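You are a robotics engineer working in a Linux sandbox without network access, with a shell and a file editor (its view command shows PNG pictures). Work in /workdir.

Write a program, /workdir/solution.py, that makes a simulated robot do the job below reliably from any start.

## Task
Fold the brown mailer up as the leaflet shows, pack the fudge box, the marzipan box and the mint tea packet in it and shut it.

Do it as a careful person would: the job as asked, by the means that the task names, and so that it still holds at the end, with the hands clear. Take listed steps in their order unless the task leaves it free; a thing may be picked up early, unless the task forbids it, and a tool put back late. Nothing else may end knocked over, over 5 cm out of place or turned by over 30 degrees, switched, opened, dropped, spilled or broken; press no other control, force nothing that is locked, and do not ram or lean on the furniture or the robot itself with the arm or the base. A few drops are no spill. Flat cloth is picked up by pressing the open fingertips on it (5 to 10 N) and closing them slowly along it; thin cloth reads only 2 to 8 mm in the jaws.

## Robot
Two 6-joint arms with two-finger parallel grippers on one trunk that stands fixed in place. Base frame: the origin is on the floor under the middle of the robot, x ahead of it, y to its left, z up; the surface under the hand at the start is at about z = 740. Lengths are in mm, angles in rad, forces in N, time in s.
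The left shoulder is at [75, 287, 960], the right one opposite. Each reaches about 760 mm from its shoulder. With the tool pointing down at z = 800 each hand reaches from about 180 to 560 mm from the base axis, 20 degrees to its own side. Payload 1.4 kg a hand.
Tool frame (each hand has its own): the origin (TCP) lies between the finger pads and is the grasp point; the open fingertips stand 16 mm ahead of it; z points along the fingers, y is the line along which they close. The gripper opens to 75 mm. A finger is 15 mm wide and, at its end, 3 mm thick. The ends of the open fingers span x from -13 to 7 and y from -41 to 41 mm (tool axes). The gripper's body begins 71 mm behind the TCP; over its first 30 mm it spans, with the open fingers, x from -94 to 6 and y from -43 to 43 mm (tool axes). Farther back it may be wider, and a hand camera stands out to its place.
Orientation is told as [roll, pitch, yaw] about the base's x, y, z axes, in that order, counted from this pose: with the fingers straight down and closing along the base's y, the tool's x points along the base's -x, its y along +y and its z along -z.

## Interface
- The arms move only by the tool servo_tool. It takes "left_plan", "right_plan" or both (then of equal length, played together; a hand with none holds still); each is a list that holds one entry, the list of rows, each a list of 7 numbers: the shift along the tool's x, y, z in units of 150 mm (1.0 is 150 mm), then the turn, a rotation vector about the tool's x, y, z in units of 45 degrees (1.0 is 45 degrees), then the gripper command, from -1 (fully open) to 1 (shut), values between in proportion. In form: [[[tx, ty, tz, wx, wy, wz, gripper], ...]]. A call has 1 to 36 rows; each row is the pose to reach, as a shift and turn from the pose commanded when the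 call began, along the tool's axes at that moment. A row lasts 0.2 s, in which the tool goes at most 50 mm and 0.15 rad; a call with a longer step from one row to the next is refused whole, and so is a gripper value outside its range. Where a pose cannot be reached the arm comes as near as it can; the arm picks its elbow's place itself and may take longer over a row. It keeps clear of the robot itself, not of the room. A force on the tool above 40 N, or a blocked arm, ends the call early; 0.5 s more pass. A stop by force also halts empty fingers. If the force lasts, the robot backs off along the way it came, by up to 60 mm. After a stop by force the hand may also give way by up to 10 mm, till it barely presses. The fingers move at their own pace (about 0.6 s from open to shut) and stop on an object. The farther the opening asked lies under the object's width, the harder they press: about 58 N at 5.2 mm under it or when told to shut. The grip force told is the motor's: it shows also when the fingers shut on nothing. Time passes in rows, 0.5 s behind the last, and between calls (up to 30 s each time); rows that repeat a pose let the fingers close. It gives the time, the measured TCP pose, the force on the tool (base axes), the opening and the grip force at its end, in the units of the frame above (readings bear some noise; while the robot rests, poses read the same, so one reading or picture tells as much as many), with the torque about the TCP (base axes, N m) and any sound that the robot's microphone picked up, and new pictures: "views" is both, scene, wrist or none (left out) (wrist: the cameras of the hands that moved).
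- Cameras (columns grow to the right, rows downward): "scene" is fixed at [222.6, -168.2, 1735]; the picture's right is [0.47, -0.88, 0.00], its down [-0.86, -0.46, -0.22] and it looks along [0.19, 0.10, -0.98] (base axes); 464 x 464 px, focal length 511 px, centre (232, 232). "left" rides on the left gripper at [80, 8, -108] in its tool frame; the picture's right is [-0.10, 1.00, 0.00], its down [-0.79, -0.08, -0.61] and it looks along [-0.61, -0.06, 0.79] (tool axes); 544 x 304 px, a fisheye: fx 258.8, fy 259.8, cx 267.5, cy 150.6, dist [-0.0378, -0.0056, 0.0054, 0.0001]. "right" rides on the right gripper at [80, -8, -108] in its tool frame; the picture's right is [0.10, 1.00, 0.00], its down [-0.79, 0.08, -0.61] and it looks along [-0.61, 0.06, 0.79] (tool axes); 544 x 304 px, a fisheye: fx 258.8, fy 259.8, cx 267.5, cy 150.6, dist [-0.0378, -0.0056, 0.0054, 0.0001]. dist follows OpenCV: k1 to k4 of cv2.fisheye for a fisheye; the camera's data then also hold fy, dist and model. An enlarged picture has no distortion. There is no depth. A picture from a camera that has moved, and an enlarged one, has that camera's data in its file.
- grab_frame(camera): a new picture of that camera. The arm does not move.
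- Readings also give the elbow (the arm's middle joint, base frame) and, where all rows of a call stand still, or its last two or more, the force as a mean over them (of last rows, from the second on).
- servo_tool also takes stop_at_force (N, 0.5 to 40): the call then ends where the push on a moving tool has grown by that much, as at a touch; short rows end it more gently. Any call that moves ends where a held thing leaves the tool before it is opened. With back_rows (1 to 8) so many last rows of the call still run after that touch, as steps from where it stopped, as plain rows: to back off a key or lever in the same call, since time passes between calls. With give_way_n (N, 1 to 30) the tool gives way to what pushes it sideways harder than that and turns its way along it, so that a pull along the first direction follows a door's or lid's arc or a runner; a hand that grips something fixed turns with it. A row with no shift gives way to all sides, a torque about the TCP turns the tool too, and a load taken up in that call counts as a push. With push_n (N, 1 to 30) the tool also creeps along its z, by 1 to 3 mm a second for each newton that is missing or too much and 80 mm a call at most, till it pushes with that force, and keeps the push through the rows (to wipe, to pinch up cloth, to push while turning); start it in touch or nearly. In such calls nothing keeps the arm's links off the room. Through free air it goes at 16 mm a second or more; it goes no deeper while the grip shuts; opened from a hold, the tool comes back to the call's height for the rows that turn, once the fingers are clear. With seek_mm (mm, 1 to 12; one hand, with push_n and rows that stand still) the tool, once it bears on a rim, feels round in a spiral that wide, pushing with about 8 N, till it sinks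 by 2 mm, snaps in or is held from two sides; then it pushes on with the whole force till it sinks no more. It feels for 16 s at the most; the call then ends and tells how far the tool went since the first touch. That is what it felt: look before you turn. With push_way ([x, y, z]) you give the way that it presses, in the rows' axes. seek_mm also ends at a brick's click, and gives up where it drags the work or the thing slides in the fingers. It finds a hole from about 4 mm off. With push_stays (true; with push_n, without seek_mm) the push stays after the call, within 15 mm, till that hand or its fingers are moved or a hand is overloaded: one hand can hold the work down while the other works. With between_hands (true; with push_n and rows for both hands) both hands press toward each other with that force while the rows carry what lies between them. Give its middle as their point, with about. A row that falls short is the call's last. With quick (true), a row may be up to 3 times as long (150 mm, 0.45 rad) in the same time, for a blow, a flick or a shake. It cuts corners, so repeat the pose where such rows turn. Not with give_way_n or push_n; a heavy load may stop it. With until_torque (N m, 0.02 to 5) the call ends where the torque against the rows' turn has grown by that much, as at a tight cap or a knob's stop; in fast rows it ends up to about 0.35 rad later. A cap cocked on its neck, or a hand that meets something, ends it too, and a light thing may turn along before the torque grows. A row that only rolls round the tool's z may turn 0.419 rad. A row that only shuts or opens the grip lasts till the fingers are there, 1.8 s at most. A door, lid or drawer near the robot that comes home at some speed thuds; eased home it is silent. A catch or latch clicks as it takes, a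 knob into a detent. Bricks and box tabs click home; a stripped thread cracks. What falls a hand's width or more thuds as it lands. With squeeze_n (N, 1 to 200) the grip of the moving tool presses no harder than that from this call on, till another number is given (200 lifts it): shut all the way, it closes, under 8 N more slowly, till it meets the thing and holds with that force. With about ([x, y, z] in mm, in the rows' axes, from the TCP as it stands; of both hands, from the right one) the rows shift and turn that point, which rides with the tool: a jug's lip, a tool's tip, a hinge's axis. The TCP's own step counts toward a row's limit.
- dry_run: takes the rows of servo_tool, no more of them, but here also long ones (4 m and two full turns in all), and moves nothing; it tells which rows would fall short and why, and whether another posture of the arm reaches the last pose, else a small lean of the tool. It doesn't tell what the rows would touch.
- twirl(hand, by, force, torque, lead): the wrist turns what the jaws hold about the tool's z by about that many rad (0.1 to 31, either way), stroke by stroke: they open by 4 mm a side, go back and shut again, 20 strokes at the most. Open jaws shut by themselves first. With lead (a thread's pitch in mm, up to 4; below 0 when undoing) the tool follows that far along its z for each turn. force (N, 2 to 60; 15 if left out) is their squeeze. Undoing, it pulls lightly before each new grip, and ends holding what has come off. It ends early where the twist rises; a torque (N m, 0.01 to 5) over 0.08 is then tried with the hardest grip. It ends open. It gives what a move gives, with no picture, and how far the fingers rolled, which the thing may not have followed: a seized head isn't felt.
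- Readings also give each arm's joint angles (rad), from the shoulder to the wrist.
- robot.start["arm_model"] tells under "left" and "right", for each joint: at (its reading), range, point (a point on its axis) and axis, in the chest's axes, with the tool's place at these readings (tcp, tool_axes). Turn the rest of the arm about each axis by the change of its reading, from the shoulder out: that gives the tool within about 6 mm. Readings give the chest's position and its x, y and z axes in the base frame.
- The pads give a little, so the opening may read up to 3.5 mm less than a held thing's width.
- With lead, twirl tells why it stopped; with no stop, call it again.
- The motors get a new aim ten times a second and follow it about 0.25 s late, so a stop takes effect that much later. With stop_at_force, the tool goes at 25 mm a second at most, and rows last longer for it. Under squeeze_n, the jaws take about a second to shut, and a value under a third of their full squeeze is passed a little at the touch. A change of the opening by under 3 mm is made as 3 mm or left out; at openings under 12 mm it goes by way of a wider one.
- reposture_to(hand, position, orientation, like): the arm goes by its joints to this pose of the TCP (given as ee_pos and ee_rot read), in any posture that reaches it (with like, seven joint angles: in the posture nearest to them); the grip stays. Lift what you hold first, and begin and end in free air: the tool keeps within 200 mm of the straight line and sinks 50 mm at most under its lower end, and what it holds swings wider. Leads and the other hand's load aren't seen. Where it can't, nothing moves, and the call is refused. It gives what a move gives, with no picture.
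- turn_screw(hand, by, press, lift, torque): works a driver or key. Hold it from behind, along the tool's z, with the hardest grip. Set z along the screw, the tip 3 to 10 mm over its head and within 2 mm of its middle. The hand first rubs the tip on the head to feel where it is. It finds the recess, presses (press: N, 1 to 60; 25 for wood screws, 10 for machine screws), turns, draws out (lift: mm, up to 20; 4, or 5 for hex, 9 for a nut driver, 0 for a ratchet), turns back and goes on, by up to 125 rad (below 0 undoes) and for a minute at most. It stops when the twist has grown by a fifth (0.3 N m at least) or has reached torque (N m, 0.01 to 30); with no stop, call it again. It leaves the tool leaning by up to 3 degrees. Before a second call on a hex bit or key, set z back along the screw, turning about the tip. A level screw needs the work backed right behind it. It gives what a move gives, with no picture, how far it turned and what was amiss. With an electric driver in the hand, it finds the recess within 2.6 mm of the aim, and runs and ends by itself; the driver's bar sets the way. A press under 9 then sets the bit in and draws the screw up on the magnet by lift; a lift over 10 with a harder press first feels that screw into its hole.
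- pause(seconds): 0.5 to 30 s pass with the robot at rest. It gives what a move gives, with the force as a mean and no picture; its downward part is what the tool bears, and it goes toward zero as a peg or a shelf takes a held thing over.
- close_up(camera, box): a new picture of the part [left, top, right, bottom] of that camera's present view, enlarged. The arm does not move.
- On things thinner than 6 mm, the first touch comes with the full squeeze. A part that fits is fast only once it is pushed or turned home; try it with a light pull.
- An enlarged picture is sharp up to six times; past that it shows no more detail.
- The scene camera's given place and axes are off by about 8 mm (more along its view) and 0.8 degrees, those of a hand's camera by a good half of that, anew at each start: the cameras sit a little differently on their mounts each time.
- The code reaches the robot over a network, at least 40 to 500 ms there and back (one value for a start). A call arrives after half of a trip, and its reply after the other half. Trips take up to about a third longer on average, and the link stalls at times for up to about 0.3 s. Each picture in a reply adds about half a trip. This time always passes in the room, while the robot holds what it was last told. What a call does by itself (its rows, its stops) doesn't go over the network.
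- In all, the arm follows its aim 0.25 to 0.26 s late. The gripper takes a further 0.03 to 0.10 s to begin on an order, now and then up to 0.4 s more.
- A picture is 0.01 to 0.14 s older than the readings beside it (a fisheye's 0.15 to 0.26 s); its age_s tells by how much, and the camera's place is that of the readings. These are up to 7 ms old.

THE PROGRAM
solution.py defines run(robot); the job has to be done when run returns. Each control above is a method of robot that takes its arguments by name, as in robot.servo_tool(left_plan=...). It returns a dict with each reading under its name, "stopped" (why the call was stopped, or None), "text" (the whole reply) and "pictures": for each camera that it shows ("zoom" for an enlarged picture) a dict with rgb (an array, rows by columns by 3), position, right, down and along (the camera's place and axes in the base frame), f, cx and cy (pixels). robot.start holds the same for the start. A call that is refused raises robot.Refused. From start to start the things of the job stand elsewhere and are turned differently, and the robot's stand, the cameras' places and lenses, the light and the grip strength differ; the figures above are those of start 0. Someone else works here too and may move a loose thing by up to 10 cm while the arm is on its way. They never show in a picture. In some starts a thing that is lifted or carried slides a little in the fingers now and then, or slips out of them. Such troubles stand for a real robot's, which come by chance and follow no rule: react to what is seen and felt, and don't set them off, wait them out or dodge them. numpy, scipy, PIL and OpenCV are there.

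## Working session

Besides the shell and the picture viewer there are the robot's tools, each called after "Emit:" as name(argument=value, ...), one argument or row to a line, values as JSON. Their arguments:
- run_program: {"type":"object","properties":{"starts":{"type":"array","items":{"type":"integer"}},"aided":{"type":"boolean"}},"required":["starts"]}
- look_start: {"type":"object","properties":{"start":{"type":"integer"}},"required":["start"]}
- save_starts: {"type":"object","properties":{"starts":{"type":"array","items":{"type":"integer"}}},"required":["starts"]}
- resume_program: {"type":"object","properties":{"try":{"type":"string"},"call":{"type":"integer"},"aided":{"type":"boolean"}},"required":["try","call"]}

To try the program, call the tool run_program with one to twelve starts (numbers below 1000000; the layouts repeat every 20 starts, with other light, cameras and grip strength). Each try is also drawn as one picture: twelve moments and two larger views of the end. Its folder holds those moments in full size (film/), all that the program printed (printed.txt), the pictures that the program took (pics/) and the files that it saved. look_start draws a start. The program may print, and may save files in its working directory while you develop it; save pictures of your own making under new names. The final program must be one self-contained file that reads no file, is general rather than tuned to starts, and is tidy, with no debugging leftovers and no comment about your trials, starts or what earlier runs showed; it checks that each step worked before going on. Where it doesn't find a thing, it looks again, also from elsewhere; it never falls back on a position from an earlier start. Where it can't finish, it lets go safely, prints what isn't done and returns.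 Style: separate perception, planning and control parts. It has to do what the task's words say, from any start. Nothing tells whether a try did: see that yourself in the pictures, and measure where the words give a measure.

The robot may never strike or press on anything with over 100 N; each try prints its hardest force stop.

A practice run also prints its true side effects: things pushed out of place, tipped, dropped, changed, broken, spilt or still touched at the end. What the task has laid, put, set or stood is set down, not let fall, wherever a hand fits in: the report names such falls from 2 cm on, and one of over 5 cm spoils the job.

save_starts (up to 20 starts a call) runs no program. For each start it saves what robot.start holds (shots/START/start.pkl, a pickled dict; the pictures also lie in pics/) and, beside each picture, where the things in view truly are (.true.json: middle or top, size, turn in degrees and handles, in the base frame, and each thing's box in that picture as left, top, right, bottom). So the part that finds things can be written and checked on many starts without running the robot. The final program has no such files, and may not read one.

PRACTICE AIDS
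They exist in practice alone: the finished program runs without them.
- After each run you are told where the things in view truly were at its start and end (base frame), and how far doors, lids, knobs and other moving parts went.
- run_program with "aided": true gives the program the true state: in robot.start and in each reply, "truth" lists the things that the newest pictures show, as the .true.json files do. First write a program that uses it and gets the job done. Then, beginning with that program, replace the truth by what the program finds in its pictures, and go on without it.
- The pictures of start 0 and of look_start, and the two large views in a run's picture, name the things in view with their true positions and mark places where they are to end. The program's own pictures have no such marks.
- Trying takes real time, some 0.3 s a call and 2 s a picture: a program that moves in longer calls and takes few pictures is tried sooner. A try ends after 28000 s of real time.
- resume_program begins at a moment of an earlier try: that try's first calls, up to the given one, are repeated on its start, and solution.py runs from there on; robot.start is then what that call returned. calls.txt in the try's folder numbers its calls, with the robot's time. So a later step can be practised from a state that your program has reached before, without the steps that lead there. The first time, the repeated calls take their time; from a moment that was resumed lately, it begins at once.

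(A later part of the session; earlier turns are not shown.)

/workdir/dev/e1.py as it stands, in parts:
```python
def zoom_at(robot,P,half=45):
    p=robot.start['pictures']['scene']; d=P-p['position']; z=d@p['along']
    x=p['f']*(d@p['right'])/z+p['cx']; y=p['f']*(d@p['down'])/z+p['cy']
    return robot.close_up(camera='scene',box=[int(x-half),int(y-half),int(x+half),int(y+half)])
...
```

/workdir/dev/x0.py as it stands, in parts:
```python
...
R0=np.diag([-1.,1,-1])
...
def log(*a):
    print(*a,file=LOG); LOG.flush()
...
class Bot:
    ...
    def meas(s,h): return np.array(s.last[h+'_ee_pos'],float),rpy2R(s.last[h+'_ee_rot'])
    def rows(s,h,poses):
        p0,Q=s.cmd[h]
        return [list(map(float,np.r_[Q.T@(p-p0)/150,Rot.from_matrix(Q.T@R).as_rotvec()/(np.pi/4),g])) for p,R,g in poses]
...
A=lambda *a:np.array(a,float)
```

View /workdir/tmp/a.png

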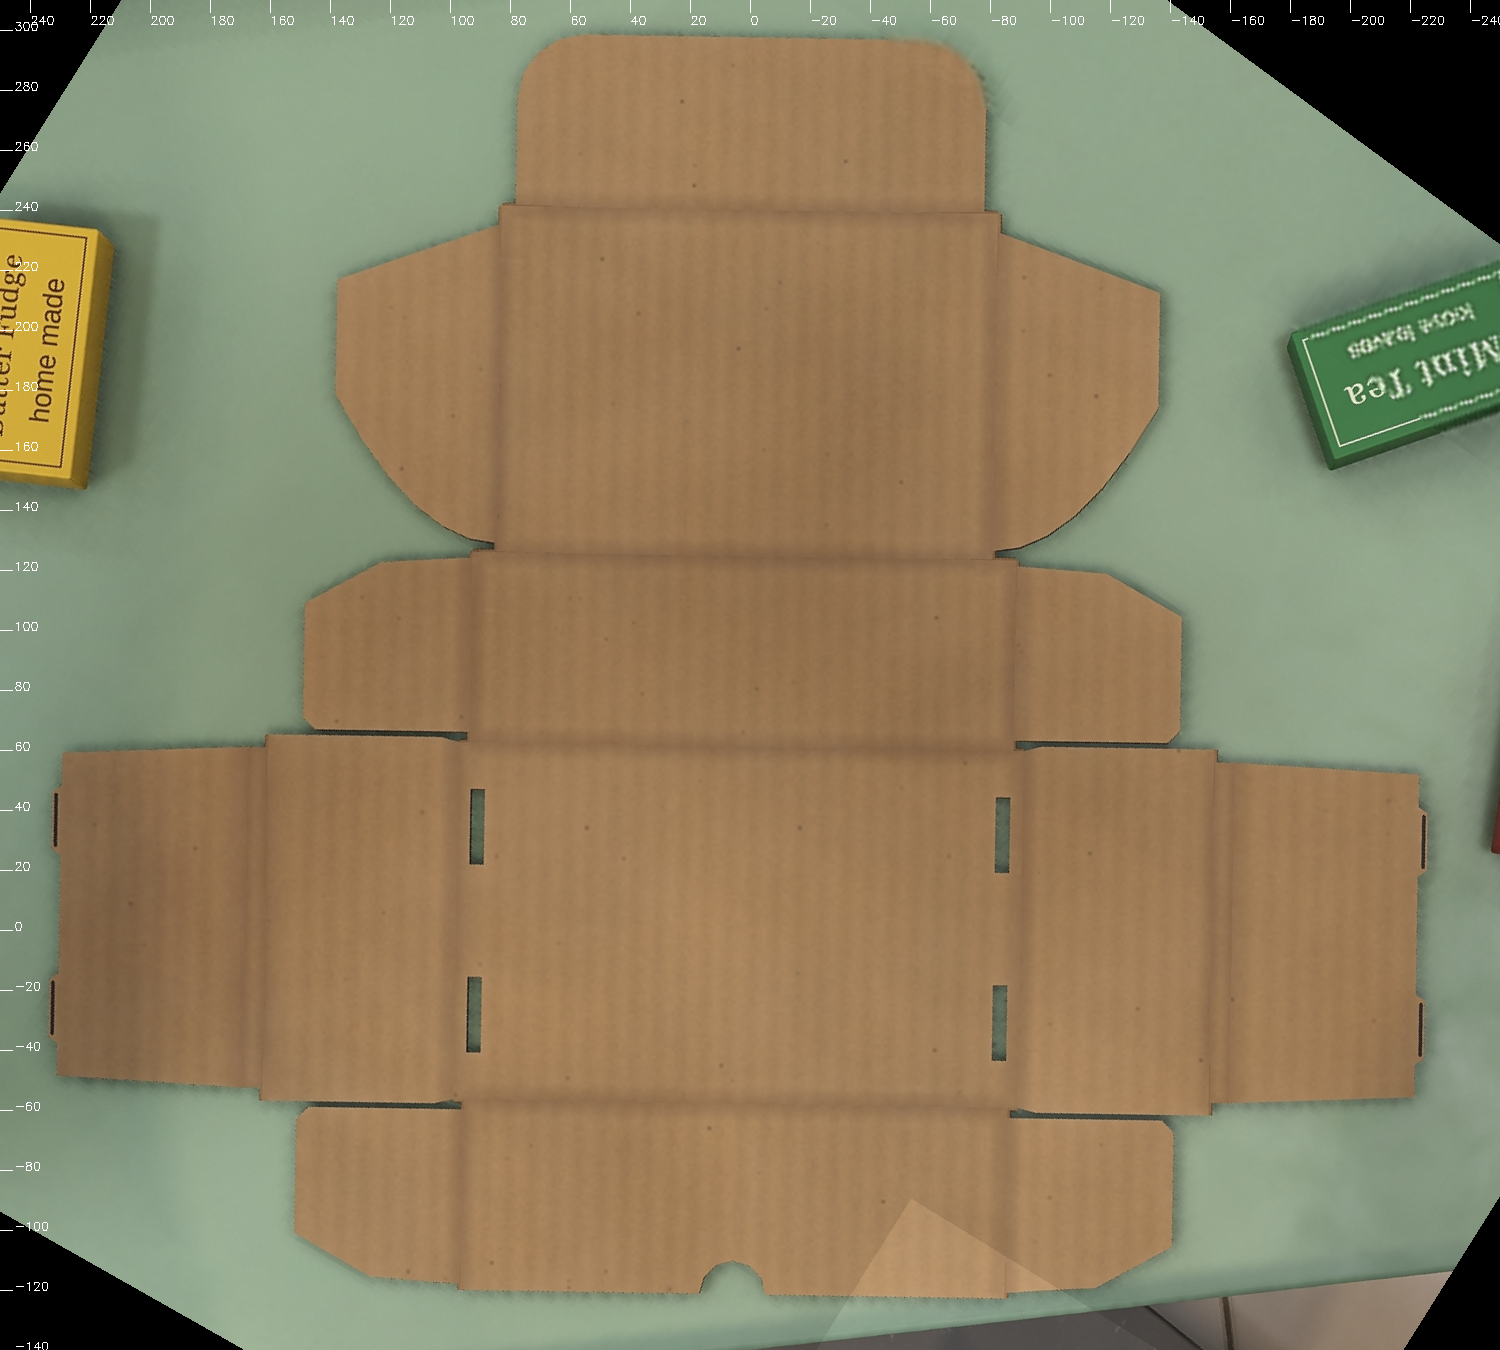

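Emit:
run_program(
  starts=[5],
)

```text
start 5: the program ran to its end; ended at 16 s after 16 calls; force stops 0; side effects: none; picture: runs/004_start5/film.png
truly, at the start (base frame, mm): brown mailer middle [386.0, 24.0, 741.0], turned -97.0 degrees; fudge box middle [598.0, 234.0, 749.0], turned -13.0 degrees; brown mailer inside top [390.0, 23.0, 743.0], turned -97.0 degrees; marzipan box middle [415.0, -254.0, 749.0], turned -15.0 degrees; mint tea packet middle [544.0, -218.0, 749.0], turned 103.0 degrees; waste strainer middle [361.0, 481.0, 765.0], turned -90.0 degrees; waste bowl middle [361.0, 571.0, 780.0], turned -90.0 degrees; brown mailer right inner wall middle [362.0, -169.0, 741.0], turned to 0.0 degrees (shut 90.0, open 0.0); brown mailer right front ear middle [283.0, -80.0, 741.0], turned to -0.0 degrees (shut 90.0, open 0.0); brown mailer right wall top middle [366.0, -135.0, 741.0], turned to 0.0 degrees (shut 90.0, open 0.0); brown mailer right outer wall middle [370.0, -100.0, 741.0], turned to -0.0 degrees (shut 90.0, open 0.0); thumb screw middle [451.0, 481.0, 779.0], turned -90.0 degrees; brown mailer right back ear middle [460.0, -103.0, 741.0], turned to 0.0 degrees (shut 90.0, open 0.0); waste gasket middle [451.0, 571.0, 765.0], turned -90.0 degrees; brown mailer front wall middle [297.0, 35.0, 741.0], turned to 0.0 degrees (shut 90.0, open 0.0); long slat middle [461.0, -353.0, 770.0], turned -180.0 degrees
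truly, at the end (base frame, mm): brown mailer middle [386.0, 24.0, 741.0], turned -97.0 degrees; fudge box middle [598.0, 234.0, 749.0], turned -13.0 degrees; brown mailer inside top [390.0, 23.0, 743.0], turned -97.0 degrees; marzipan box middle [415.0, -254.0, 749.0], turned -15.0 degrees; mint tea packet middle [544.0, -218.0, 749.0], turned 103.0 degrees; brown mailer back wall middle [476.0, 12.0, 741.0], turned to -0.0 degrees (shut 90.0, open 0.0); brown mailer right outer wall middle [370.0, -100.0, 741.0], turned to -0.0 degrees (shut 90.0, open 0.0); brown mailer front wall middle [297.0, 35.0, 741.0], turned to 0.0 degrees (shut 90.0, open 0.0); brown mailer right back ear middle [460.0, -103.0, 741.0], turned to 0.0 degrees (shut 90.0, open 0.0); brown mailer right wall top middle [366.0, -135.0, 741.0], turned to 0.0 degrees (shut 90.0, open 0.0); brown mailer right front ear middle [283.0, -80.0, 741.0], turned to -0.0 degrees (shut 90.0, open 0.0); short slat middle [461.0, -473.0, 770.0], turned -180.0 degrees; brown mailer left outer wall middle [402.0, 148.0, 741.0], turned to -0.0 degrees (shut 90.0, open 0.0); long slat middle [461.0, -433.0, 770.0], turned -180.0 degrees; brown mailer left back ear middle [490.0, 128.0, 741.0], turned to 0.0 degrees (shut 90.0, open 0.0); brown mailer lid middle [564.0, 1.0, 741.0], turned to -0.0 degrees (shut 90.0, open 0.0)
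truly, parts that move: brown mailer right inner wall turns from 90 (shut) to 0 (open) degrees: 0 at the start, 0 to 0 on the way, 0 at the end; brown mailer right front ear turns from 90 (shut) to 0 (open) degrees: -0 at the start, -0 to -0 on the way, -0 at the end; brown mailer right wall top turns from 90 (shut) to 0 (open) degrees: 0 at the start, 0 to 0 on the way, 0 at the end; brown mailer right outer wall turns from 90 (shut) to 0 (open) degrees: -0 at the start, -0 to -0 on the way, -0 at the end; brown mailer right back ear turns from 90 (shut) to 0 (open) degrees: 0 at the start, 0 to 0 on the way, 0 at the end; brown mailer front wall turns from 90 (shut) to 0 (open) degrees: 0 at the start, 0 to 0 on the way, 0 at the end; brown mailer back wall turns from 90 (shut) to 0 (open) degrees: -0 at the start, -0 to -0 on the way, -0 at the end; brown mailer left outer wall turns from 90 (shut) to 0 (open) degrees: -0 at the start, -0 to -0 on the way, -0 at the end
```

```bash
cd /workdir; cut -c1-250 runs/004_start5/log.txt; cat > tmp/fing.py <<'E'
import pickle,numpy as np,cv2
rec,Z=pickle.load(open('runs/004_start5/rec.pkl','rb'))
def proj(p,X):
    d=X-p['position']; x=d@p['right'];y=d@p['down'];z=d@p['along']
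    return p['f']*x/z+p['cx'],p['f']*y/z+p['cy']
S=3.2
outs=[]
for k in range(4):
    a=np.arange(-130,130,1/S) ; zz=np.arange(-150,30,1/S)
    Zz,Aa=np.meshgrid(zz,a,indexing='ij')
    out=np.zeros(Zz.shape+(3,),np.uint8)
    for z in Z[2*k:2*k+2]:
        P,R=z['m']; p=z['pictures']['zoom']
        X=P+Zz[...,None]*R[:,2]+Aa[...,None]*(R[:,0] if k<2 else R[:,1])
        x,y=proj(p,X)
        im=cv2.remap(p['rgb'],x.astype('f')-.5,y.astype('f')-.5,cv2.INTER_LINEAR)
        m=(x>5)&(y>5)&(x<458)&(y<458); out[m]=im[m]
    out=(255*(out/255.)**.55).astype(np.uint8)
    for t in range(-140,140,20):
        cv2.line(out,(0,int((t+150)*S)),(2000,int((t+150)*S)),(255,255,0)); cv2.putText(out,str(t),(14,int((t+150)*S)),0,.4,(255,0,0))
        cv2.line(out,(int((t+130)*S),0),(int((t+130)*S),2000),(255,255,0)); cv2.putText(out,str(t),(int((t+130)*S),24),0,.4,(255,0,0))
    outs.append(out)
cv2.imwrite('tmp/a.png',np.vstack([np.hstack(outs[:2]),np.hstack(outs[2:])])[...,::-1])
E
python3 tmp/fing.py
```

```text
left 12 cmd [ 280.  480. 1000.] err [0.5 0.7 0.3] [ 0.8 -0.2 -1.1] F [-4.6, -4.3, -2.9] w 74.9 None t 3.0 1.62
right 12 cmd [ 280. -480. 1000.] err [ 1.6 -2.  -0.1] [-0.9 -0.4 -0.6] F [-4.3, 3.5, -2.5] w 74.9 None t 3.0 1.62
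left hand would fall short: row 1 (row 1: joint 4 at its end (1 is at the shoulder); short by 462.0 mm and 2.793 rad; another posture of the arm reaches the last pose)
every row is in reach
every row is in reach
left 17 cmd [ 400.    0. 1000.] err [-2.2  0.1 -3. ] [ 0.5  0.2 -0.5] F [-3.8, 1.9, 2.4] w 74.9 None t 7.7 2.26
left 1 cmd [ 400.    0. 1000.] err [-2.   0.3 -2.2] [ 0.3  0.1 -0.5] F [-0.5, 0.9, 3.8] w 0.0 None t 9.6 0.92
left 13 cmd [ 400.    0. 1000.] err [-0.1 -1.6  1.2] [-0.4  0.2 -0.1] F [3.8, -1.7, -3.2] w 74.9 None t 13.6 1.99
left 1 cmd [ 400.    0. 1000.] err [ 0.  -0.3  0.1] [-0.3  0.2 -0. ] F [1.2, -0.4, -0.9] w 0.0 None t 15.5 0.88
```

View /workdir/tmp/a.png

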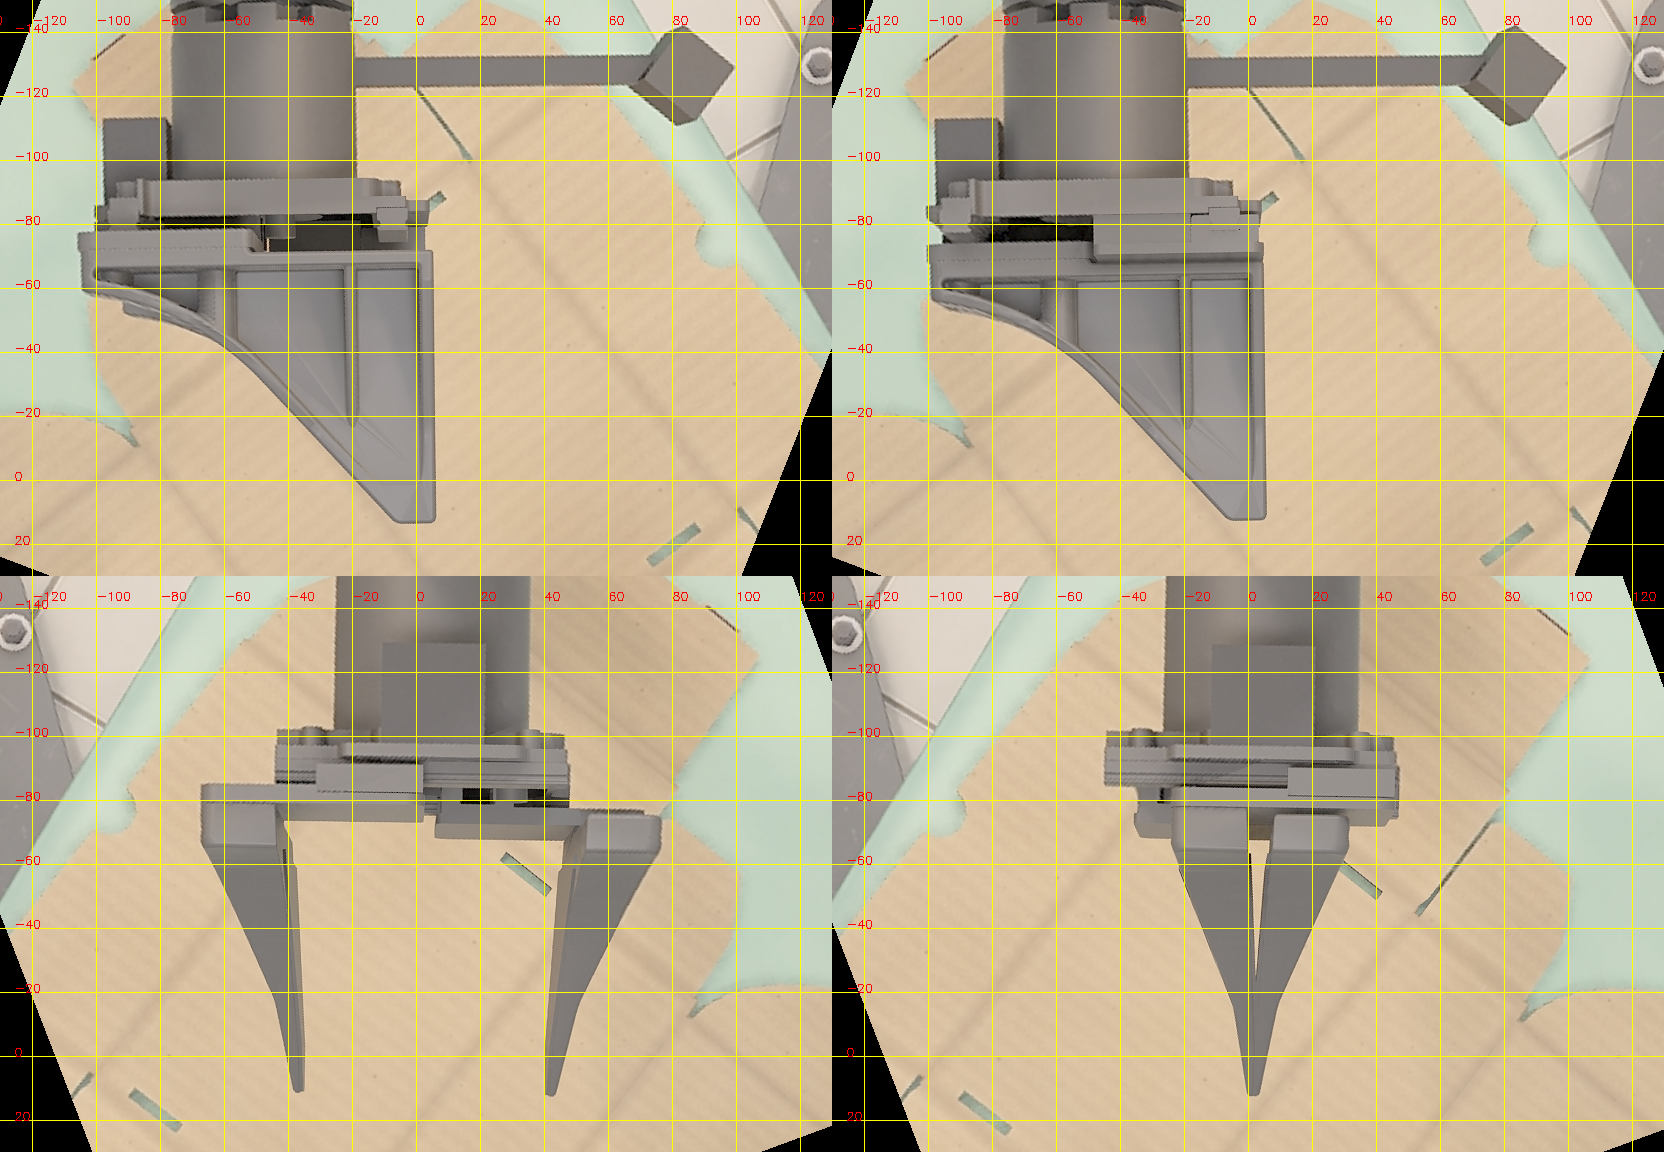

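```bash
cd /workdir; cat >> dev/x0.py <<'E'
def Rz(a): return Rot.from_rotvec([0,0,a]).as_matrix()
SH={'brown mailer ':'','left ':'L','right ':'R','front ':'f','back ':'b','outer wall':'out','inner wall':'in','wall top':'top','wall':'W','lid wing':'wing'}
def short(n):
    for a,b in SH.items(): n=n.replace(a,b)
    return n
class MB(Bot):
    def __init__(s,robot,c=None,a=None):
        Bot.__init__(s,robot); s.ang={}
        s.truth(robot.start)
        if c is None: s.c=A(*s.tc[:2],740); s.a=s.ta
        else: s.c=A(*c,740); s.a=np.radians(a)
    def truth(s,r):
        o=[]
        for t in r.get('truth',[]):
            if t['name']=='brown mailer': s.tc=A(*t['centre']); s.ta=np.radians(t['yaw']+90); o.append('M%s %s t%s'%(t['centre'],t['yaw']+90,t['tilt']))
            elif 'now' in t and 'mailer' in t['name']:
                s.ang[short(t['name'])]=t['now']
                if abs(t['now'])>0.5: o.append('%s=%d'%(short(t['name']),t['now']))
        return ' '.join(sorted(o))
    def ori(s,yaw,lu=0,lv=0):
        return Rz(s.a)@Rot.from_rotvec(np.radians([-lv,lu,0])).as_matrix()@Rz(np.radians(yaw))@R0
    def P(s,u,v,z,o,g=1,tip=(0,0,16)):
        R=s.ori(*o); return (s.c+Rz(s.a)@A(u,v,z)-R@A(*tip),R,g)
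    def tip(s,h,tip=(0,0,16)):
        p,R=s.meas(h); return Rz(s.a).T@(p+R@A(*tip)-s.c)
    def path(s,P,step=30,hold=0,rot=0.13,tag='',**kw):
        K=max(len(v) for v in P.values()); out={h:[] for h in P}; cur={h:s.cmd[h] for h in P}
        for k in range(K):
            tg={h:P[h][min(k,len(P[h])-1)] for h in P}; n=1
            for h,(p,R,g) in tg.items():
                n=max(n,int(np.ceil(np.linalg.norm(p-cur[h][0])/step)),int(np.ceil(Rot.from_matrix(cur[h][1].T@R).magnitude()/rot)))
            for h,(p,R,g) in tg.items():
                p0,Q=cur[h]; w=Rot.from_matrix(Q.T@R).as_rotvec()
                out[h]+=[(p0+(p-p0)*t,Q@Rot.from_rotvec(w*t).as_matrix(),g) for t in np.arange(1,n+1)/n]; cur[h]=(p,R)
        for h in P: out[h]+=[out[h][-1]]*hold
        N=len(out[h]); views=kw.pop('views',None)
        for i in range(0,N,36):
            k2=dict(kw)
            if views and i+36>=N: k2['views']=views
            r=s.r.servo_tool(**{h+'_plan':[s.rows(h,out[h][i:i+36])] for h in P},**k2)
            s.last=r; s.rec.append(r)
            for h in P: s.cmd[h]=out[h][i:i+36][-1][:2]; s.g[h]=out[h][-1][2]
            if r['stopped']:
                for h in P: s.cmd[h]=s.meas(h)
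                break
        t='#%d %s '%(len(s.rec),tag)
        for h in P:
            p,R=s.meas(h); Q=Rz(s.a).T
            t+='%s tip%s e%s r%.1f F%s w%.0f '%(h[0].upper(),s.tip(h),Q@(p-s.cmd[h][0]),np.degrees(Rot.from_matrix(R@s.cmd[h][1].T).magnitude()),(Q@r[h+'_wrist_force']).round(0),r[h+'_width'])
        log(t,r['stopped'] or '',s.truth(r) if views else '')
        return r
    def L(s,*ps,**kw): return s.path({'left':ps},**kw)
    def R(s,*ps,**kw): return s.path({'right':ps},**kw)
E
cat > dev/e1.py <<'E'
def run(robot):
    b=MB(robot); P=b.P
    oL=(-45,0,15); oR=(90,-20,0)
    b.path({'left':[P(30,60,200,oL),P(30,60,20,oL)],'right':[P(-130,-40,200,oR),P(-130,-40,20,oR)]},views='both')
    for z in (10,5,0,-5,-10,-15): b.L(P(30,60,z,oL),step=5,hold=1)
    for z in (10,5,0,-4): b.R(P(-130,-40,z,oR),step=5,hold=1)
    for u in (-126,-122,-118,-114): b.R(P(u,-40,-2,oR),step=4,hold=1,views='both')
    for z in (3,8,14): b.R(P(-114,-40,z,oR),step=4,hold=1,views='both')
    for t in (30,60,90):
        t=np.radians(t); b.R(P(-59-50*np.cos(t),-40,50*np.sin(t),oR),step=8,hold=1,views='both')
    b.R(P(-130,-40,70,oR),step=8,hold=1,views='both')
    b.R(P(-130,-40,71,oR),step=8,hold=20,views='both')
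E
cat > mk.sh <<'E'
cat dev/x0.py dev/e1.py > solution.py
E
cat > tmp/show.py <<'E'
import sys,glob,os
from PIL import Image,ImageDraw
run=sorted(glob.glob('/workdir/runs/*'))[-1] if sys.argv[1]=='-' else sorted(glob.glob('/workdir/runs/%s*'%sys.argv[1]))[-1]
cams=sys.argv[2].split(','); cols=int(sys.argv[3]); sc=float(sys.argv[4])
fs=[f for f in sorted(glob.glob(run+'/pics/*.png')) if any(f.endswith(c+'.png') for c in cams)]
if len(sys.argv)>5:
    sel=set()
    for a in sys.argv[5:]:
        if '-' in a: x,y=a.split('-'); sel|=set(range(int(x),int(y)+1))
        else: sel.add(int(a))
    fs=[f for f in fs if int(os.path.basename(f).split('_')[0]) in sel]
ims=[Image.open(f).convert('RGB') for f in fs]
ims=[i.resize((int(i.width*sc),int(i.height*sc)),Image.LANCZOS) for i in ims]
for i,f in zip(ims,fs): ImageDraw.Draw(i).text((3,3),os.path.basename(f)[:-4],fill=(255,255,0))
w=max(i.width for i in ims); rows=[ims[k:k+cols] for k in range(0,len(ims),cols)]
M=Image.new('RGB',(max(sum(i.width for i in r) for r in rows),sum(max(i.height for i in r) for r in rows))); y=0
for r in rows:
    x=0
    for i in r: M.paste(i,(x,y)); x+=i.width
    y+=max(i.height for i in r)
M.save('/workdir/tmp/a.png'); print(M.size)
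E
cat > lg <<'E'
#!/bin/bash
d=$(ls -d /workdir/runs/${1}* | tail -1); cat $d/log.txt | sed 's/  */ /g; s/\[ /[/g; s/ \]/]/g; s/\. / /g; s/\.\]/]/g; s/\.0,/,/g' | cut -c1-${2:-260}
E
chmod +x lg; sh mk.sh
```

```text
(no output)
```

Emit:
run_program(
  starts=[5],
  aided=true,
)

```text
start 5: the program ran to its end; ended at 35 s after 23 calls; force stops 0; side effects: gift box is still touched; picture: runs/005_start5/film.png
truly, at the start (base frame, mm): brown mailer middle [386.0, 24.0, 741.0], turned -97.0 degrees; fudge box middle [598.0, 234.0, 749.0], turned -13.0 degrees; brown mailer inside top [390.0, 23.0, 743.0], turned -97.0 degrees; marzipan box middle [415.0, -254.0, 749.0], turned -15.0 degrees; mint tea packet middle [544.0, -218.0, 749.0], turned 103.0 degrees; waste strainer middle [361.0, 481.0, 765.0], turned -90.0 degrees; waste bowl middle [361.0, 571.0, 780.0], turned -90.0 degrees; brown mailer right inner wall middle [362.0, -169.0, 741.0], turned to 0.0 degrees (shut 90.0, open 0.0); brown mailer right front ear middle [283.0, -80.0, 741.0], turned to -0.0 degrees (shut 90.0, open 0.0); brown mailer right wall top middle [366.0, -135.0, 741.0], turned to 0.0 degrees (shut 90.0, open 0.0); brown mailer right outer wall middle [370.0, -100.0, 741.0], turned to -0.0 degrees (shut 90.0, open 0.0); thumb screw middle [451.0, 481.0, 779.0], turned -90.0 degrees; brown mailer right back ear middle [460.0, -103.0, 741.0], turned to 0.0 degrees (shut 90.0, open 0.0); waste gasket middle [451.0, 571.0, 765.0], turned -90.0 degrees; brown mailer front wall middle [297.0, 35.0, 741.0], turned to 0.0 degrees (shut 90.0, open 0.0); long slat middle [461.0, -353.0, 770.0], turned -180.0 degrees
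truly, at the end (base frame, mm): brown mailer middle [386.0, 24.0, 741.0], turned -97.0 degrees; fudge box middle [598.0, 234.0, 749.0], turned -13.0 degrees; brown mailer inside top [390.0, 23.0, 743.0], turned -97.0 degrees; marzipan box middle [415.0, -254.0, 749.0], turned -15.0 degrees; mint tea packet middle [544.0, -218.0, 749.0], turned 103.0 degrees; brown mailer left outer wall middle [402.0, 148.0, 741.0], turned to 0.0 degrees (shut 90.0, open 0.0); brown mailer left back ear middle [490.0, 128.0, 741.0], turned to 0.0 degrees (shut 90.0, open 0.0); brown mailer back wall middle [476.0, 12.0, 741.0], turned to 0.0 degrees (shut 90.0, open 0.0); brown mailer left wall top middle [407.0, 182.0, 742.0], turned to -0.0 degrees (shut 90.0, open 0.0); brown mailer front wall middle [297.0, 35.0, 742.0], turned to -0.0 degrees (shut 90.0, open 0.0); brown mailer right front ear middle [283.0, -80.0, 742.0], turned to 0.0 degrees (shut 90.0, open 0.0); brown mailer left front ear middle [313.0, 150.0, 742.0], turned to 0.0 degrees (shut 90.0, open 0.0); brown mailer left inner wall middle [411.0, 216.0, 742.0], turned to -0.0 degrees (shut 90.0, open 0.0); brown mailer left lid wing middle [578.0, 106.0, 742.0], turned to 0.0 degrees (shut 90.0, open 0.0); brown mailer lid middle [564.0, 1.0, 742.0], turned to -0.0 degrees (shut 90.0, open 0.0); brown mailer right outer wall middle [371.0, -100.0, 742.0], turned to 0.0 degrees (shut 90.0, open 0.0)
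truly, parts that move: brown mailer right inner wall turns from 90 (shut) to 0 (open) degrees: 0 at the start, 0 to 0 on the way, 0 at the end; brown mailer right front ear turns from 90 (shut) to 0 (open) degrees: -0 at the start, -0 to -0 on the way, 0 at the end; brown mailer right wall top turns from 90 (shut) to 0 (open) degrees: 0 at the start, 0 to 0 on the way, -0 at the end; brown mailer right outer wall turns from 90 (shut) to 0 (open) degrees: -0 at the start, -0 to -0 on the way, 0 at the end; brown mailer right back ear turns from 90 (shut) to 0 (open) degrees: 0 at the start, 0 to 0 on the way, 0 at the end; brown mailer front wall turns from 90 (shut) to 0 (open) degrees: 0 at the start, 0 to 0 on the way, -0 at the end; brown mailer left outer wall turns from 90 (shut) to 0 (open) degrees: -0 at the start, -0 to -0 on the way, 0 at the end; brown mailer left back ear turns from 90 (shut) to 0 (open) degrees: 0 at the start, 0 to 0 on the way, 0 at the end
```

```bash
cd /workdir; ./lg; python3 tmp/show.py - right 4 0.7
```

```text
#1 L tip[27 63 23.3] e[-2.9 2.8 3.3] r1.4 F[-1 -1 2] w0 R tip[-133.4 -44.6 22] e[-3.3 -4.3 2.1] r1.2 F[-2 0 2] w0 M[386, 24, 741.0] -7.0 t0
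#2 L tip[30.5 61.6 12.3] e[0.4 1.5 2.3] r0.9 F[1 -0 2] w0 
#3 L tip[30 61.3 7.7] e[-0 1.1 2.7] r0.8 F[-1 -0 1] w0 
#4 L tip[29.6 61.5 3.5] e[-0.4 1.4 3.5] r0.9 F[-4 1 4] w0 
#5 L tip[28.7 61 2.3] e[-1.2 0.9 7.3] r0.8 F[-0 1 12] w0 
#6 L tip[28.2 60.4 1.2] e[-1.7 0.4 11.2] r0.9 F[-2 2 21] w0 
#7 L tip[27.8 60.6 0.2] e[-2 0.7 15.2] r1.2 F[-2 3 28] w0 
#8 R tip[-132.1 -39.5 11.3] e[-2 0.4 1.4] r0.5 F[-1 0 2] w0 
#9 R tip[-132.3 -39.4 6.3] e[-2.2 0.6 1.4] r0.5 F[-1 1 3] w0 
#10 R tip[-132.1 -39.3 1.1] e[-2 0.7 1.2] r0.5 F[-1 -0 3] w0 
#11 R tip[-132.3 -39.4 0.2] e[-2.3 0.6 4.2] r0.3 F[-3 -2 10] w0 
#12 R tip[-131.4 -39.6 0.7] e[-5.2 0.4 2.8] r0.7 F[-7 -1 9] w0 M[386, 24, 741.0] -7.0 t0
#13 R tip[-130.8 -40.1 0.8] e[-8.4 -0.2 2.9] r1.3 F[-9 4 11] w0 M[386, 24, 741.0] -7.0 t0
#14 R tip[-130.3 -40.1 0.4] e[-11.8 -0.1 2.6] r2.3 F[-11 4 14] w0 M[386, 24, 741.0] -7.0 t0
#15 R tip[-130 -40.2 0.1] e[-15.2 -0.2 2.4] r3.1 F[-13 2 15] w0 M[386, 24, 741.0] -7.0 t0
#16 R tip[-121.6 -40.2 1.5] e[-7.2 -0.2 -1.3] r1.8 F[-3 1 1] w0 M[386, 24, 741.0] -7.0 t0
#17 R tip[-121.4 -40.6 2.8] e[-6.9 -0.6 -5] r1.8 F[-3 1 -4] w0 M[386, 24, 741.0] -7.0 t0
#18 R tip[-116.4 -39.4 10.1] e[-2.2 0.6 -3.8] r0.7 F[-1 2 -4] w0 M[386, 24, 741.0] -7.0 t0
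#19 R tip[-105.2 -39.2 21.5] e[-2.9 0.7 -3.4] r0.6 F[-1 0 -3] w0 M[386, 24, 741.0] -7.0 t0
#20 R tip[-85.6 -39.5 39.9] e[-1.6 0.5 -3.4] r0.4 F[1 1 -4] w0 M[386, 24, 741.0] -7.0 t0
#21 R tip[-58.2 -39.2 49.7] e[0.7 0.7 -0.3] r0.8 F[-2 -3 -1] w0 M[386, 24, 741.0] -7.0 t0
#22 R tip[-130.8 -38 67.6] e[-0.7 1.9 -2.3] r0.7 F[2 6 -3] w0 M[386, 24, 741.0] -7.0 t0
#23 R tip[-131 -38.4 68.1] e[-0.9 1.5 -2.8] r0.6 F[1 2 -3] w0 M[386, 24, 741.0] -7.0 t0
(1520, 848)
```

View /workdir/tmp/a.png

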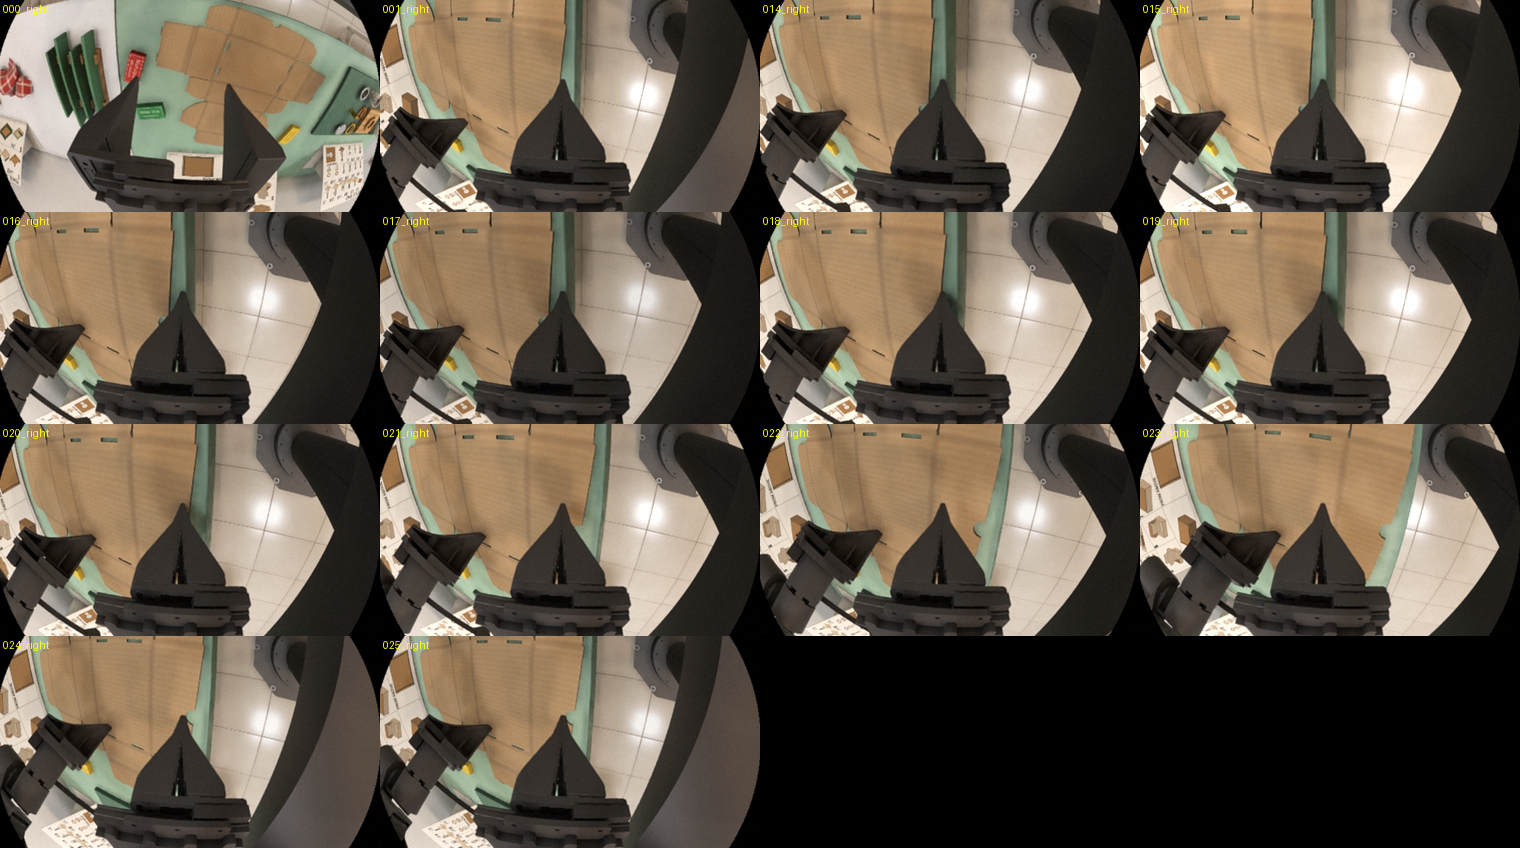

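```bash
cd /workdir; cat > dev/e1.py <<'E'
def run(robot):
    b=MB(robot); P=b.P
    oL=(-45,0,15); oR=(90,-20,0)
    b.path({'left':[P(30,60,200,oL),P(30,60,20,oL)],'right':[P(-128,-40,200,oR),P(-128,-40,20,oR)]})
    b.L(P(30,60,-10,oL),step=5,hold=1)
    for oR,z0 in (((90,-20,0),-1),((90,0,0),-1),((90,15,0),-1),((90,-35,0),-1)):
        b.R(P(-126,-40,20,oR),P(-126,-40,10,oR),P(-126,-40,z0,oR),step=5,hold=1,tag=str(oR))
        for u in (-118,-110): b.R(P(u,-40,z0,oR),step=4,hold=1,views='wrist')
        for z in (3,8,14): b.R(P(-110,-40,z,oR),step=4,hold=1,views='wrist')
        if b.ang['fW']>4: break
    for t in (30,60,90):
        t=np.radians(t); b.R(P(-59-50*np.cos(t),-40,50*np.sin(t),oR),step=8,hold=1,views='both')
    b.R(P(-130,-40,70,oR),step=8,hold=1,views='both')
    b.R(P(-130,-40,71,oR),step=8,hold=20,views='both')
E
sh mk.sh
```

```text
(no output)
```

Emit:
run_program(
  starts=[5],
  aided=true,
)

```text
start 5: the program ran to its end; ended at 52 s after 31 calls; force stops 0; side effects: gift box is still touched; picture: runs/006_start5/film.png
truly, at the start (base frame, mm): brown mailer middle [386.0, 24.0, 741.0], turned -97.0 degrees; fudge box middle [598.0, 234.0, 749.0], turned -13.0 degrees; brown mailer inside top [390.0, 23.0, 743.0], turned -97.0 degrees; marzipan box middle [415.0, -254.0, 749.0], turned -15.0 degrees; mint tea packet middle [544.0, -218.0, 749.0], turned 103.0 degrees; waste strainer middle [361.0, 481.0, 765.0], turned -90.0 degrees; waste bowl middle [361.0, 571.0, 780.0], turned -90.0 degrees; brown mailer right inner wall middle [362.0, -169.0, 741.0], turned to 0.0 degrees (shut 90.0, open 0.0); brown mailer right front ear middle [283.0, -80.0, 741.0], turned to -0.0 degrees (shut 90.0, open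 0.0); brown mailer right wall top middle [366.0, -135.0, 741.0], turned to 0.0 degrees (shut 90.0, open 0.0); brown mailer right outer wall middle [370.0, -100.0, 741.0], turned to -0.0 degrees (shut 90.0, open 0.0); thumb screw middle [451.0, 481.0, 779.0], turned -90.0 degrees; brown mailer right back ear middle [460.0, -103.0, 741.0], turned to 0.0 degrees (shut 90.0, open 0.0); waste gasket middle [451.0, 571.0, 765.0], turned -90.0 degrees; brown mailer front wall middle [297.0, 35.0, 741.0], turned to 0.0 degrees (shut 90.0, open 0.0); long slat middle [461.0, -353.0, 770.0], turned -180.0 degrees
truly, at the end (base frame, mm): brown mailer middle [388.0, 23.0, 741.0], turned -96.0 degrees; fudge box middle [598.0, 234.0, 749.0], turned -13.0 degrees; brown mailer inside top [392.0, 22.0, 743.0], turned -96.0 degrees; marzipan box middle [415.0, -254.0, 749.0], turned -15.0 degrees; mint tea packet middle [544.0, -218.0, 749.0], turned 103.0 degrees; brown mailer left outer wall middle [402.0, 147.0, 741.0], turned to 0.0 degrees (shut 90.0, open 0.0); brown mailer left back ear middle [489.0, 128.0, 742.0], turned to 0.0 degrees (shut 90.0, open 0.0); brown mailer back wall middle [478.0, 13.0, 741.0], turned to 0.0 degrees (shut 90.0, open 0.0); brown mailer left wall top middle [406.0, 182.0, 742.0], turned to -0.0 degrees (shut 90.0, open 0.0); brown mailer front wall middle [298.0, 33.0, 742.0], turned to 0.7 degrees (shut 90.0, open 0.0); brown mailer left front ear middle [312.0, 148.0, 742.0], turned to 0.0 degrees (shut 90.0, open 0.0); brown mailer left inner wall middle [409.0, 216.0, 742.0], turned to -0.0 degrees (shut 90.0, open 0.0); brown mailer right front ear middle [286.0, -83.0, 742.0], turned to 0.0 degrees (shut 90.0, open 0.0); brown mailer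 left lid wing middle [579.0, 108.0, 742.0], turned to 0.0 degrees (shut 90.0, open 0.0); brown mailer lid middle [566.0, 3.0, 741.0], turned to -0.0 degrees (shut 90.0, open 0.0); brown mailer right back ear middle [464.0, -102.0, 742.0], turned to 0.0 degrees (shut 90.0, open 0.0)
truly, parts that move: brown mailer right inner wall turns from 90 (shut) to 0 (open) degrees: 0 at the start, 0 to 0 on the way, 0 at the end; brown mailer right front ear turns from 90 (shut) to 0 (open) degrees: -0 at the start, -0 to -0 on the way, 0 at the end; brown mailer right wall top turns from 90 (shut) to 0 (open) degrees: 0 at the start, 0 to 0 on the way, -0 at the end; brown mailer right outer wall turns from 90 (shut) to 0 (open) degrees: -0 at the start, -0 to -0 on the way, 0 at the end; brown mailer right back ear turns from 90 (shut) to 0 (open) degrees: 0 at the start, 0 to 0 on the way, 0 at the end; brown mailer front wall turns from 90 (shut) to 0 (open) degrees: 0 at the start, 0 to 1.7 on the way, 0.7 at the end; brown mailer left outer wall turns from 90 (shut) to 0 (open) degrees: -0 at the start, -0 to -0 on the way, 0 at the end; brown mailer left back ear turns from 90 (shut) to 0 (open) degrees: 0 at the start, 0 to 0 on the way, 0 at the end
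```

```bash
cd /workdir; ./lg
```

```text
#1 L tip[26.7 63.1 23.4] e[-3.2 2.9 3.4] r1.4 F[-1 -1 2] w0 R tip[-131.6 -44.4 21.7] e[-3.4 -4.1 1.8] r1.2 F[-1 0 2] w0 
#2 L tip[28.2 60.4 1.2] e[-1.7 0.4 11.2] r1.0 F[-3 2 21] w0 
#3 (90, -20, 0) R tip[-128.7 -40.6 0.9] e[-2.6 -0.6 2] r0.7 F[-1 -1 5] w0 
#4 R tip[-125.7 -41 0.9] e[-7.4 -1 2] r1.4 F[-7 -1 7] w0 M[386, 24, 741.0] -7.0 t0
#5 R tip[-124.6 -41.4 0.4] e[-13.9 -1.3 1.7] r3.0 F[-12 2 13] w0 M[386, 24, 741.0] -7.0 t0
#6 R tip[-120.1 -41.2 1.9] e[-9.4 -1.1 -0.9] r2.4 F[-4 1 2] w0 M[387, 23, 741.0] -7.0 t0
#7 R tip[-116.9 -41.4 4.4] e[-6.5 -1.4 -3.4] r1.8 F[-1 3 -3] w0 M[388, 23, 741.0] -7.0 t0
#8 R tip[-112.7 -39.2 10.7] e[-2.5 0.7 -3.2] r0.7 F[-1 -0 -4] w0 M[388, 23, 741.0] -7.0 t0
#9 (90, 0, 0) R tip[-126 -42.1 2] e[-0.1 -2 3] r0.7 F[-2 -2 4] w0 
#10 R tip[-124.7 -42.3 2] e[-6.4 -2.2 3] r1.4 F[-6 -4 7] w0 M[388, 23, 741.0] -7.0 t0
#11 R tip[-122.7 -42.4 2.1] e[-12 -2.3 3.1] r2.9 F[-7 -5 6] w0 M[387, 23, 741.0] -7.0 t0
#12 R tip[-121.1 -42.1 3.1] e[-10.4 -2 0.1] r2.6 F[-5 -4 -1] w0 M[388, 23, 741.0] -7.0 t0
#13 R tip[-120.7 -41.9 5.4] e[-10 -1.8 -2.6] r2.6 F[-2 0 -3] w0 M[388, 23, 741.0] -7.0 t0 fW=1
#14 R tip[-114.3 -42.8 12.3] e[-4.1 -2.6 -1.7] r1.1 F[-0 1 -3] w0 M[388, 23, 741.0] -6.0 t0 fW=0
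#15 (90, 15, 0) R tip[-126.3 -42.1 4] e[-0.3 -2 5] r0.7 F[-3 -3 9] w0 
#16 R tip[-124.9 -41.9 4.4] e[-6.4 -1.8 5.2] r1.9 F[-5 -5 7] w0 M[388, 23, 741.0] -6.0 t0 fW=0
#17 R tip[-122.3 -42.3 4.5] e[-11.6 -2.2 5.2] r3.1 F[-7 -5 4] w0 M[388, 23, 741.0] -6.0 t0 fW=0
#18 R tip[-122 -42.1 5.4] e[-11.3 -2.1 2.1] r3.1 F[-6 -5 -0] w0 M[388, 23, 741.0] -6.0 t0 fW=0
#19 R tip[-121.9 -42.1 7.1] e[-11.2 -2.1 -1.2] r3.1 F[-3 0 -3] w0 M[388, 23, 741.0] -6.0 t0 fW=1
#20 R tip[-114.4 -41.8 12.2] e[-4.2 -1.7 -1.9] r1.2 F[-0 1 -4] w0 M[388, 23, 741.0] -6.0 t0 fW=0
#21 (90, -35, 0) R tip[-125.4 -39.9 20.3] e[1 0.1 21.6] r2.2 F[3 2 3] w0 
#22 R tip[-119.4 -40.4 19.5] e[-1 -0.4 20.8] r1.9 F[-1 0 2] w0 M[388, 23, 741.0] -6.0 t0 fW=0
#23 R tip[-110.5 -41.3 19.3] e[-0.1 -1.2 20.6] r1.7 F[-1 -0 3] w0 M[388, 23, 741.0] -6.0 t0 fW=0
#24 R tip[-110.3 -39.8 20.5] e[0.1 0.1 17.8] r1.8 F[0 1 -4] w0 M[388, 23, 741.0] -6.0 t0 fW=0
#25 R tip[-109.7 -40 25.2] e[0.7 -0 17.5] r1.7 F[-0 2 -4] w0 M[388, 23, 741.0] -6.0 t0 fW=0
#26 R tip[-109.4 -39.9 31.3] e[1 -0 17.6] r1.7 F[-1 0 -4] w0 M[388, 23, 741.0] -6.0 t0 fW=0
#27 R tip[-101.3 -40 42] e[1.3 -0 17.2] r1.5 F[-1 0 -2] w0 M[388, 23, 741.0] -6.0 t0 fW=0
#28 R tip[-81.5 -39.8 60.9] e[2.8 0.2 17.8] r1.2 F[-1 1 -4] w0 M[388, 23, 741.0] -6.0 t0 fW=0
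#29 R tip[-56.9 -42.2 67.5] e[2.4 -2.1 17.7] r1.3 F[-1 -1 -2] w0 M[388, 23, 741.0] -6.0 t0 fW=0
#30 R tip[-128 -38.8 86.8] e[2.5 1.1 17.2] r2.4 F[1 0 -4] w0 M[388, 23, 741.0] -6.0 t0 fW=0
#31 R tip[-128.9 -39.1 88.3] e[1.6 0.7 17.7] r2.4 F[0 2 -2] w0 M[388, 23, 741.0] -6.0 t0 fW=0
```

```bash
cd /workdir; cat > dev/e1.py <<'E'
def run(robot):
    b=MB(robot); P=b.P
    oL=(-45,0,15); oR=(90,0,0)
    b.path({'left':[P(30,50,200,oL),P(30,50,20,oL)],'right':[P(-128,-40,200,oR),P(-128,-40,20,oR)]})
    b.L(P(30,50,-15,oL),step=5,hold=1)
    # yaw 90: tool y = -u
    for oR,g,tip,push in (((90,0,0),-1,(0,37.5,16),15),((90,-5,0),-1,(0,37.5,16),15),((90,-10,0),1,(0,-3,16),15),((90,0,0),-1,(0,37.5,16),25)):
        v=-50
        Q=lambda u,z:P(u,v,z,oR,g,tip)
        b.R(Q(-124,20),Q(-124,10),Q(-124,-2),step=5,hold=1,tag=str((oR,g)))
        b.R(Q(-121+push,-1),step=4,hold=1,views='wrist')
        b.R(Q(-119+push,16),step=8,hold=0,views='wrist')
        b.R(Q(-119+push,17),step=8,hold=5,views='wrist')
        if b.ang['fW']>4: break
    for t in (30,60,90):
        t=np.radians(t); b.R(Q(-59-45*np.cos(t),45*np.sin(t)),step=8,hold=1,views='both')
    b.R(Q(-130,70),step=8,hold=1,views='both')
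    b.R(Q(-130,71),step=8,hold=20,views='both')
E
sh mk.sh
```

```text
(no output)
```

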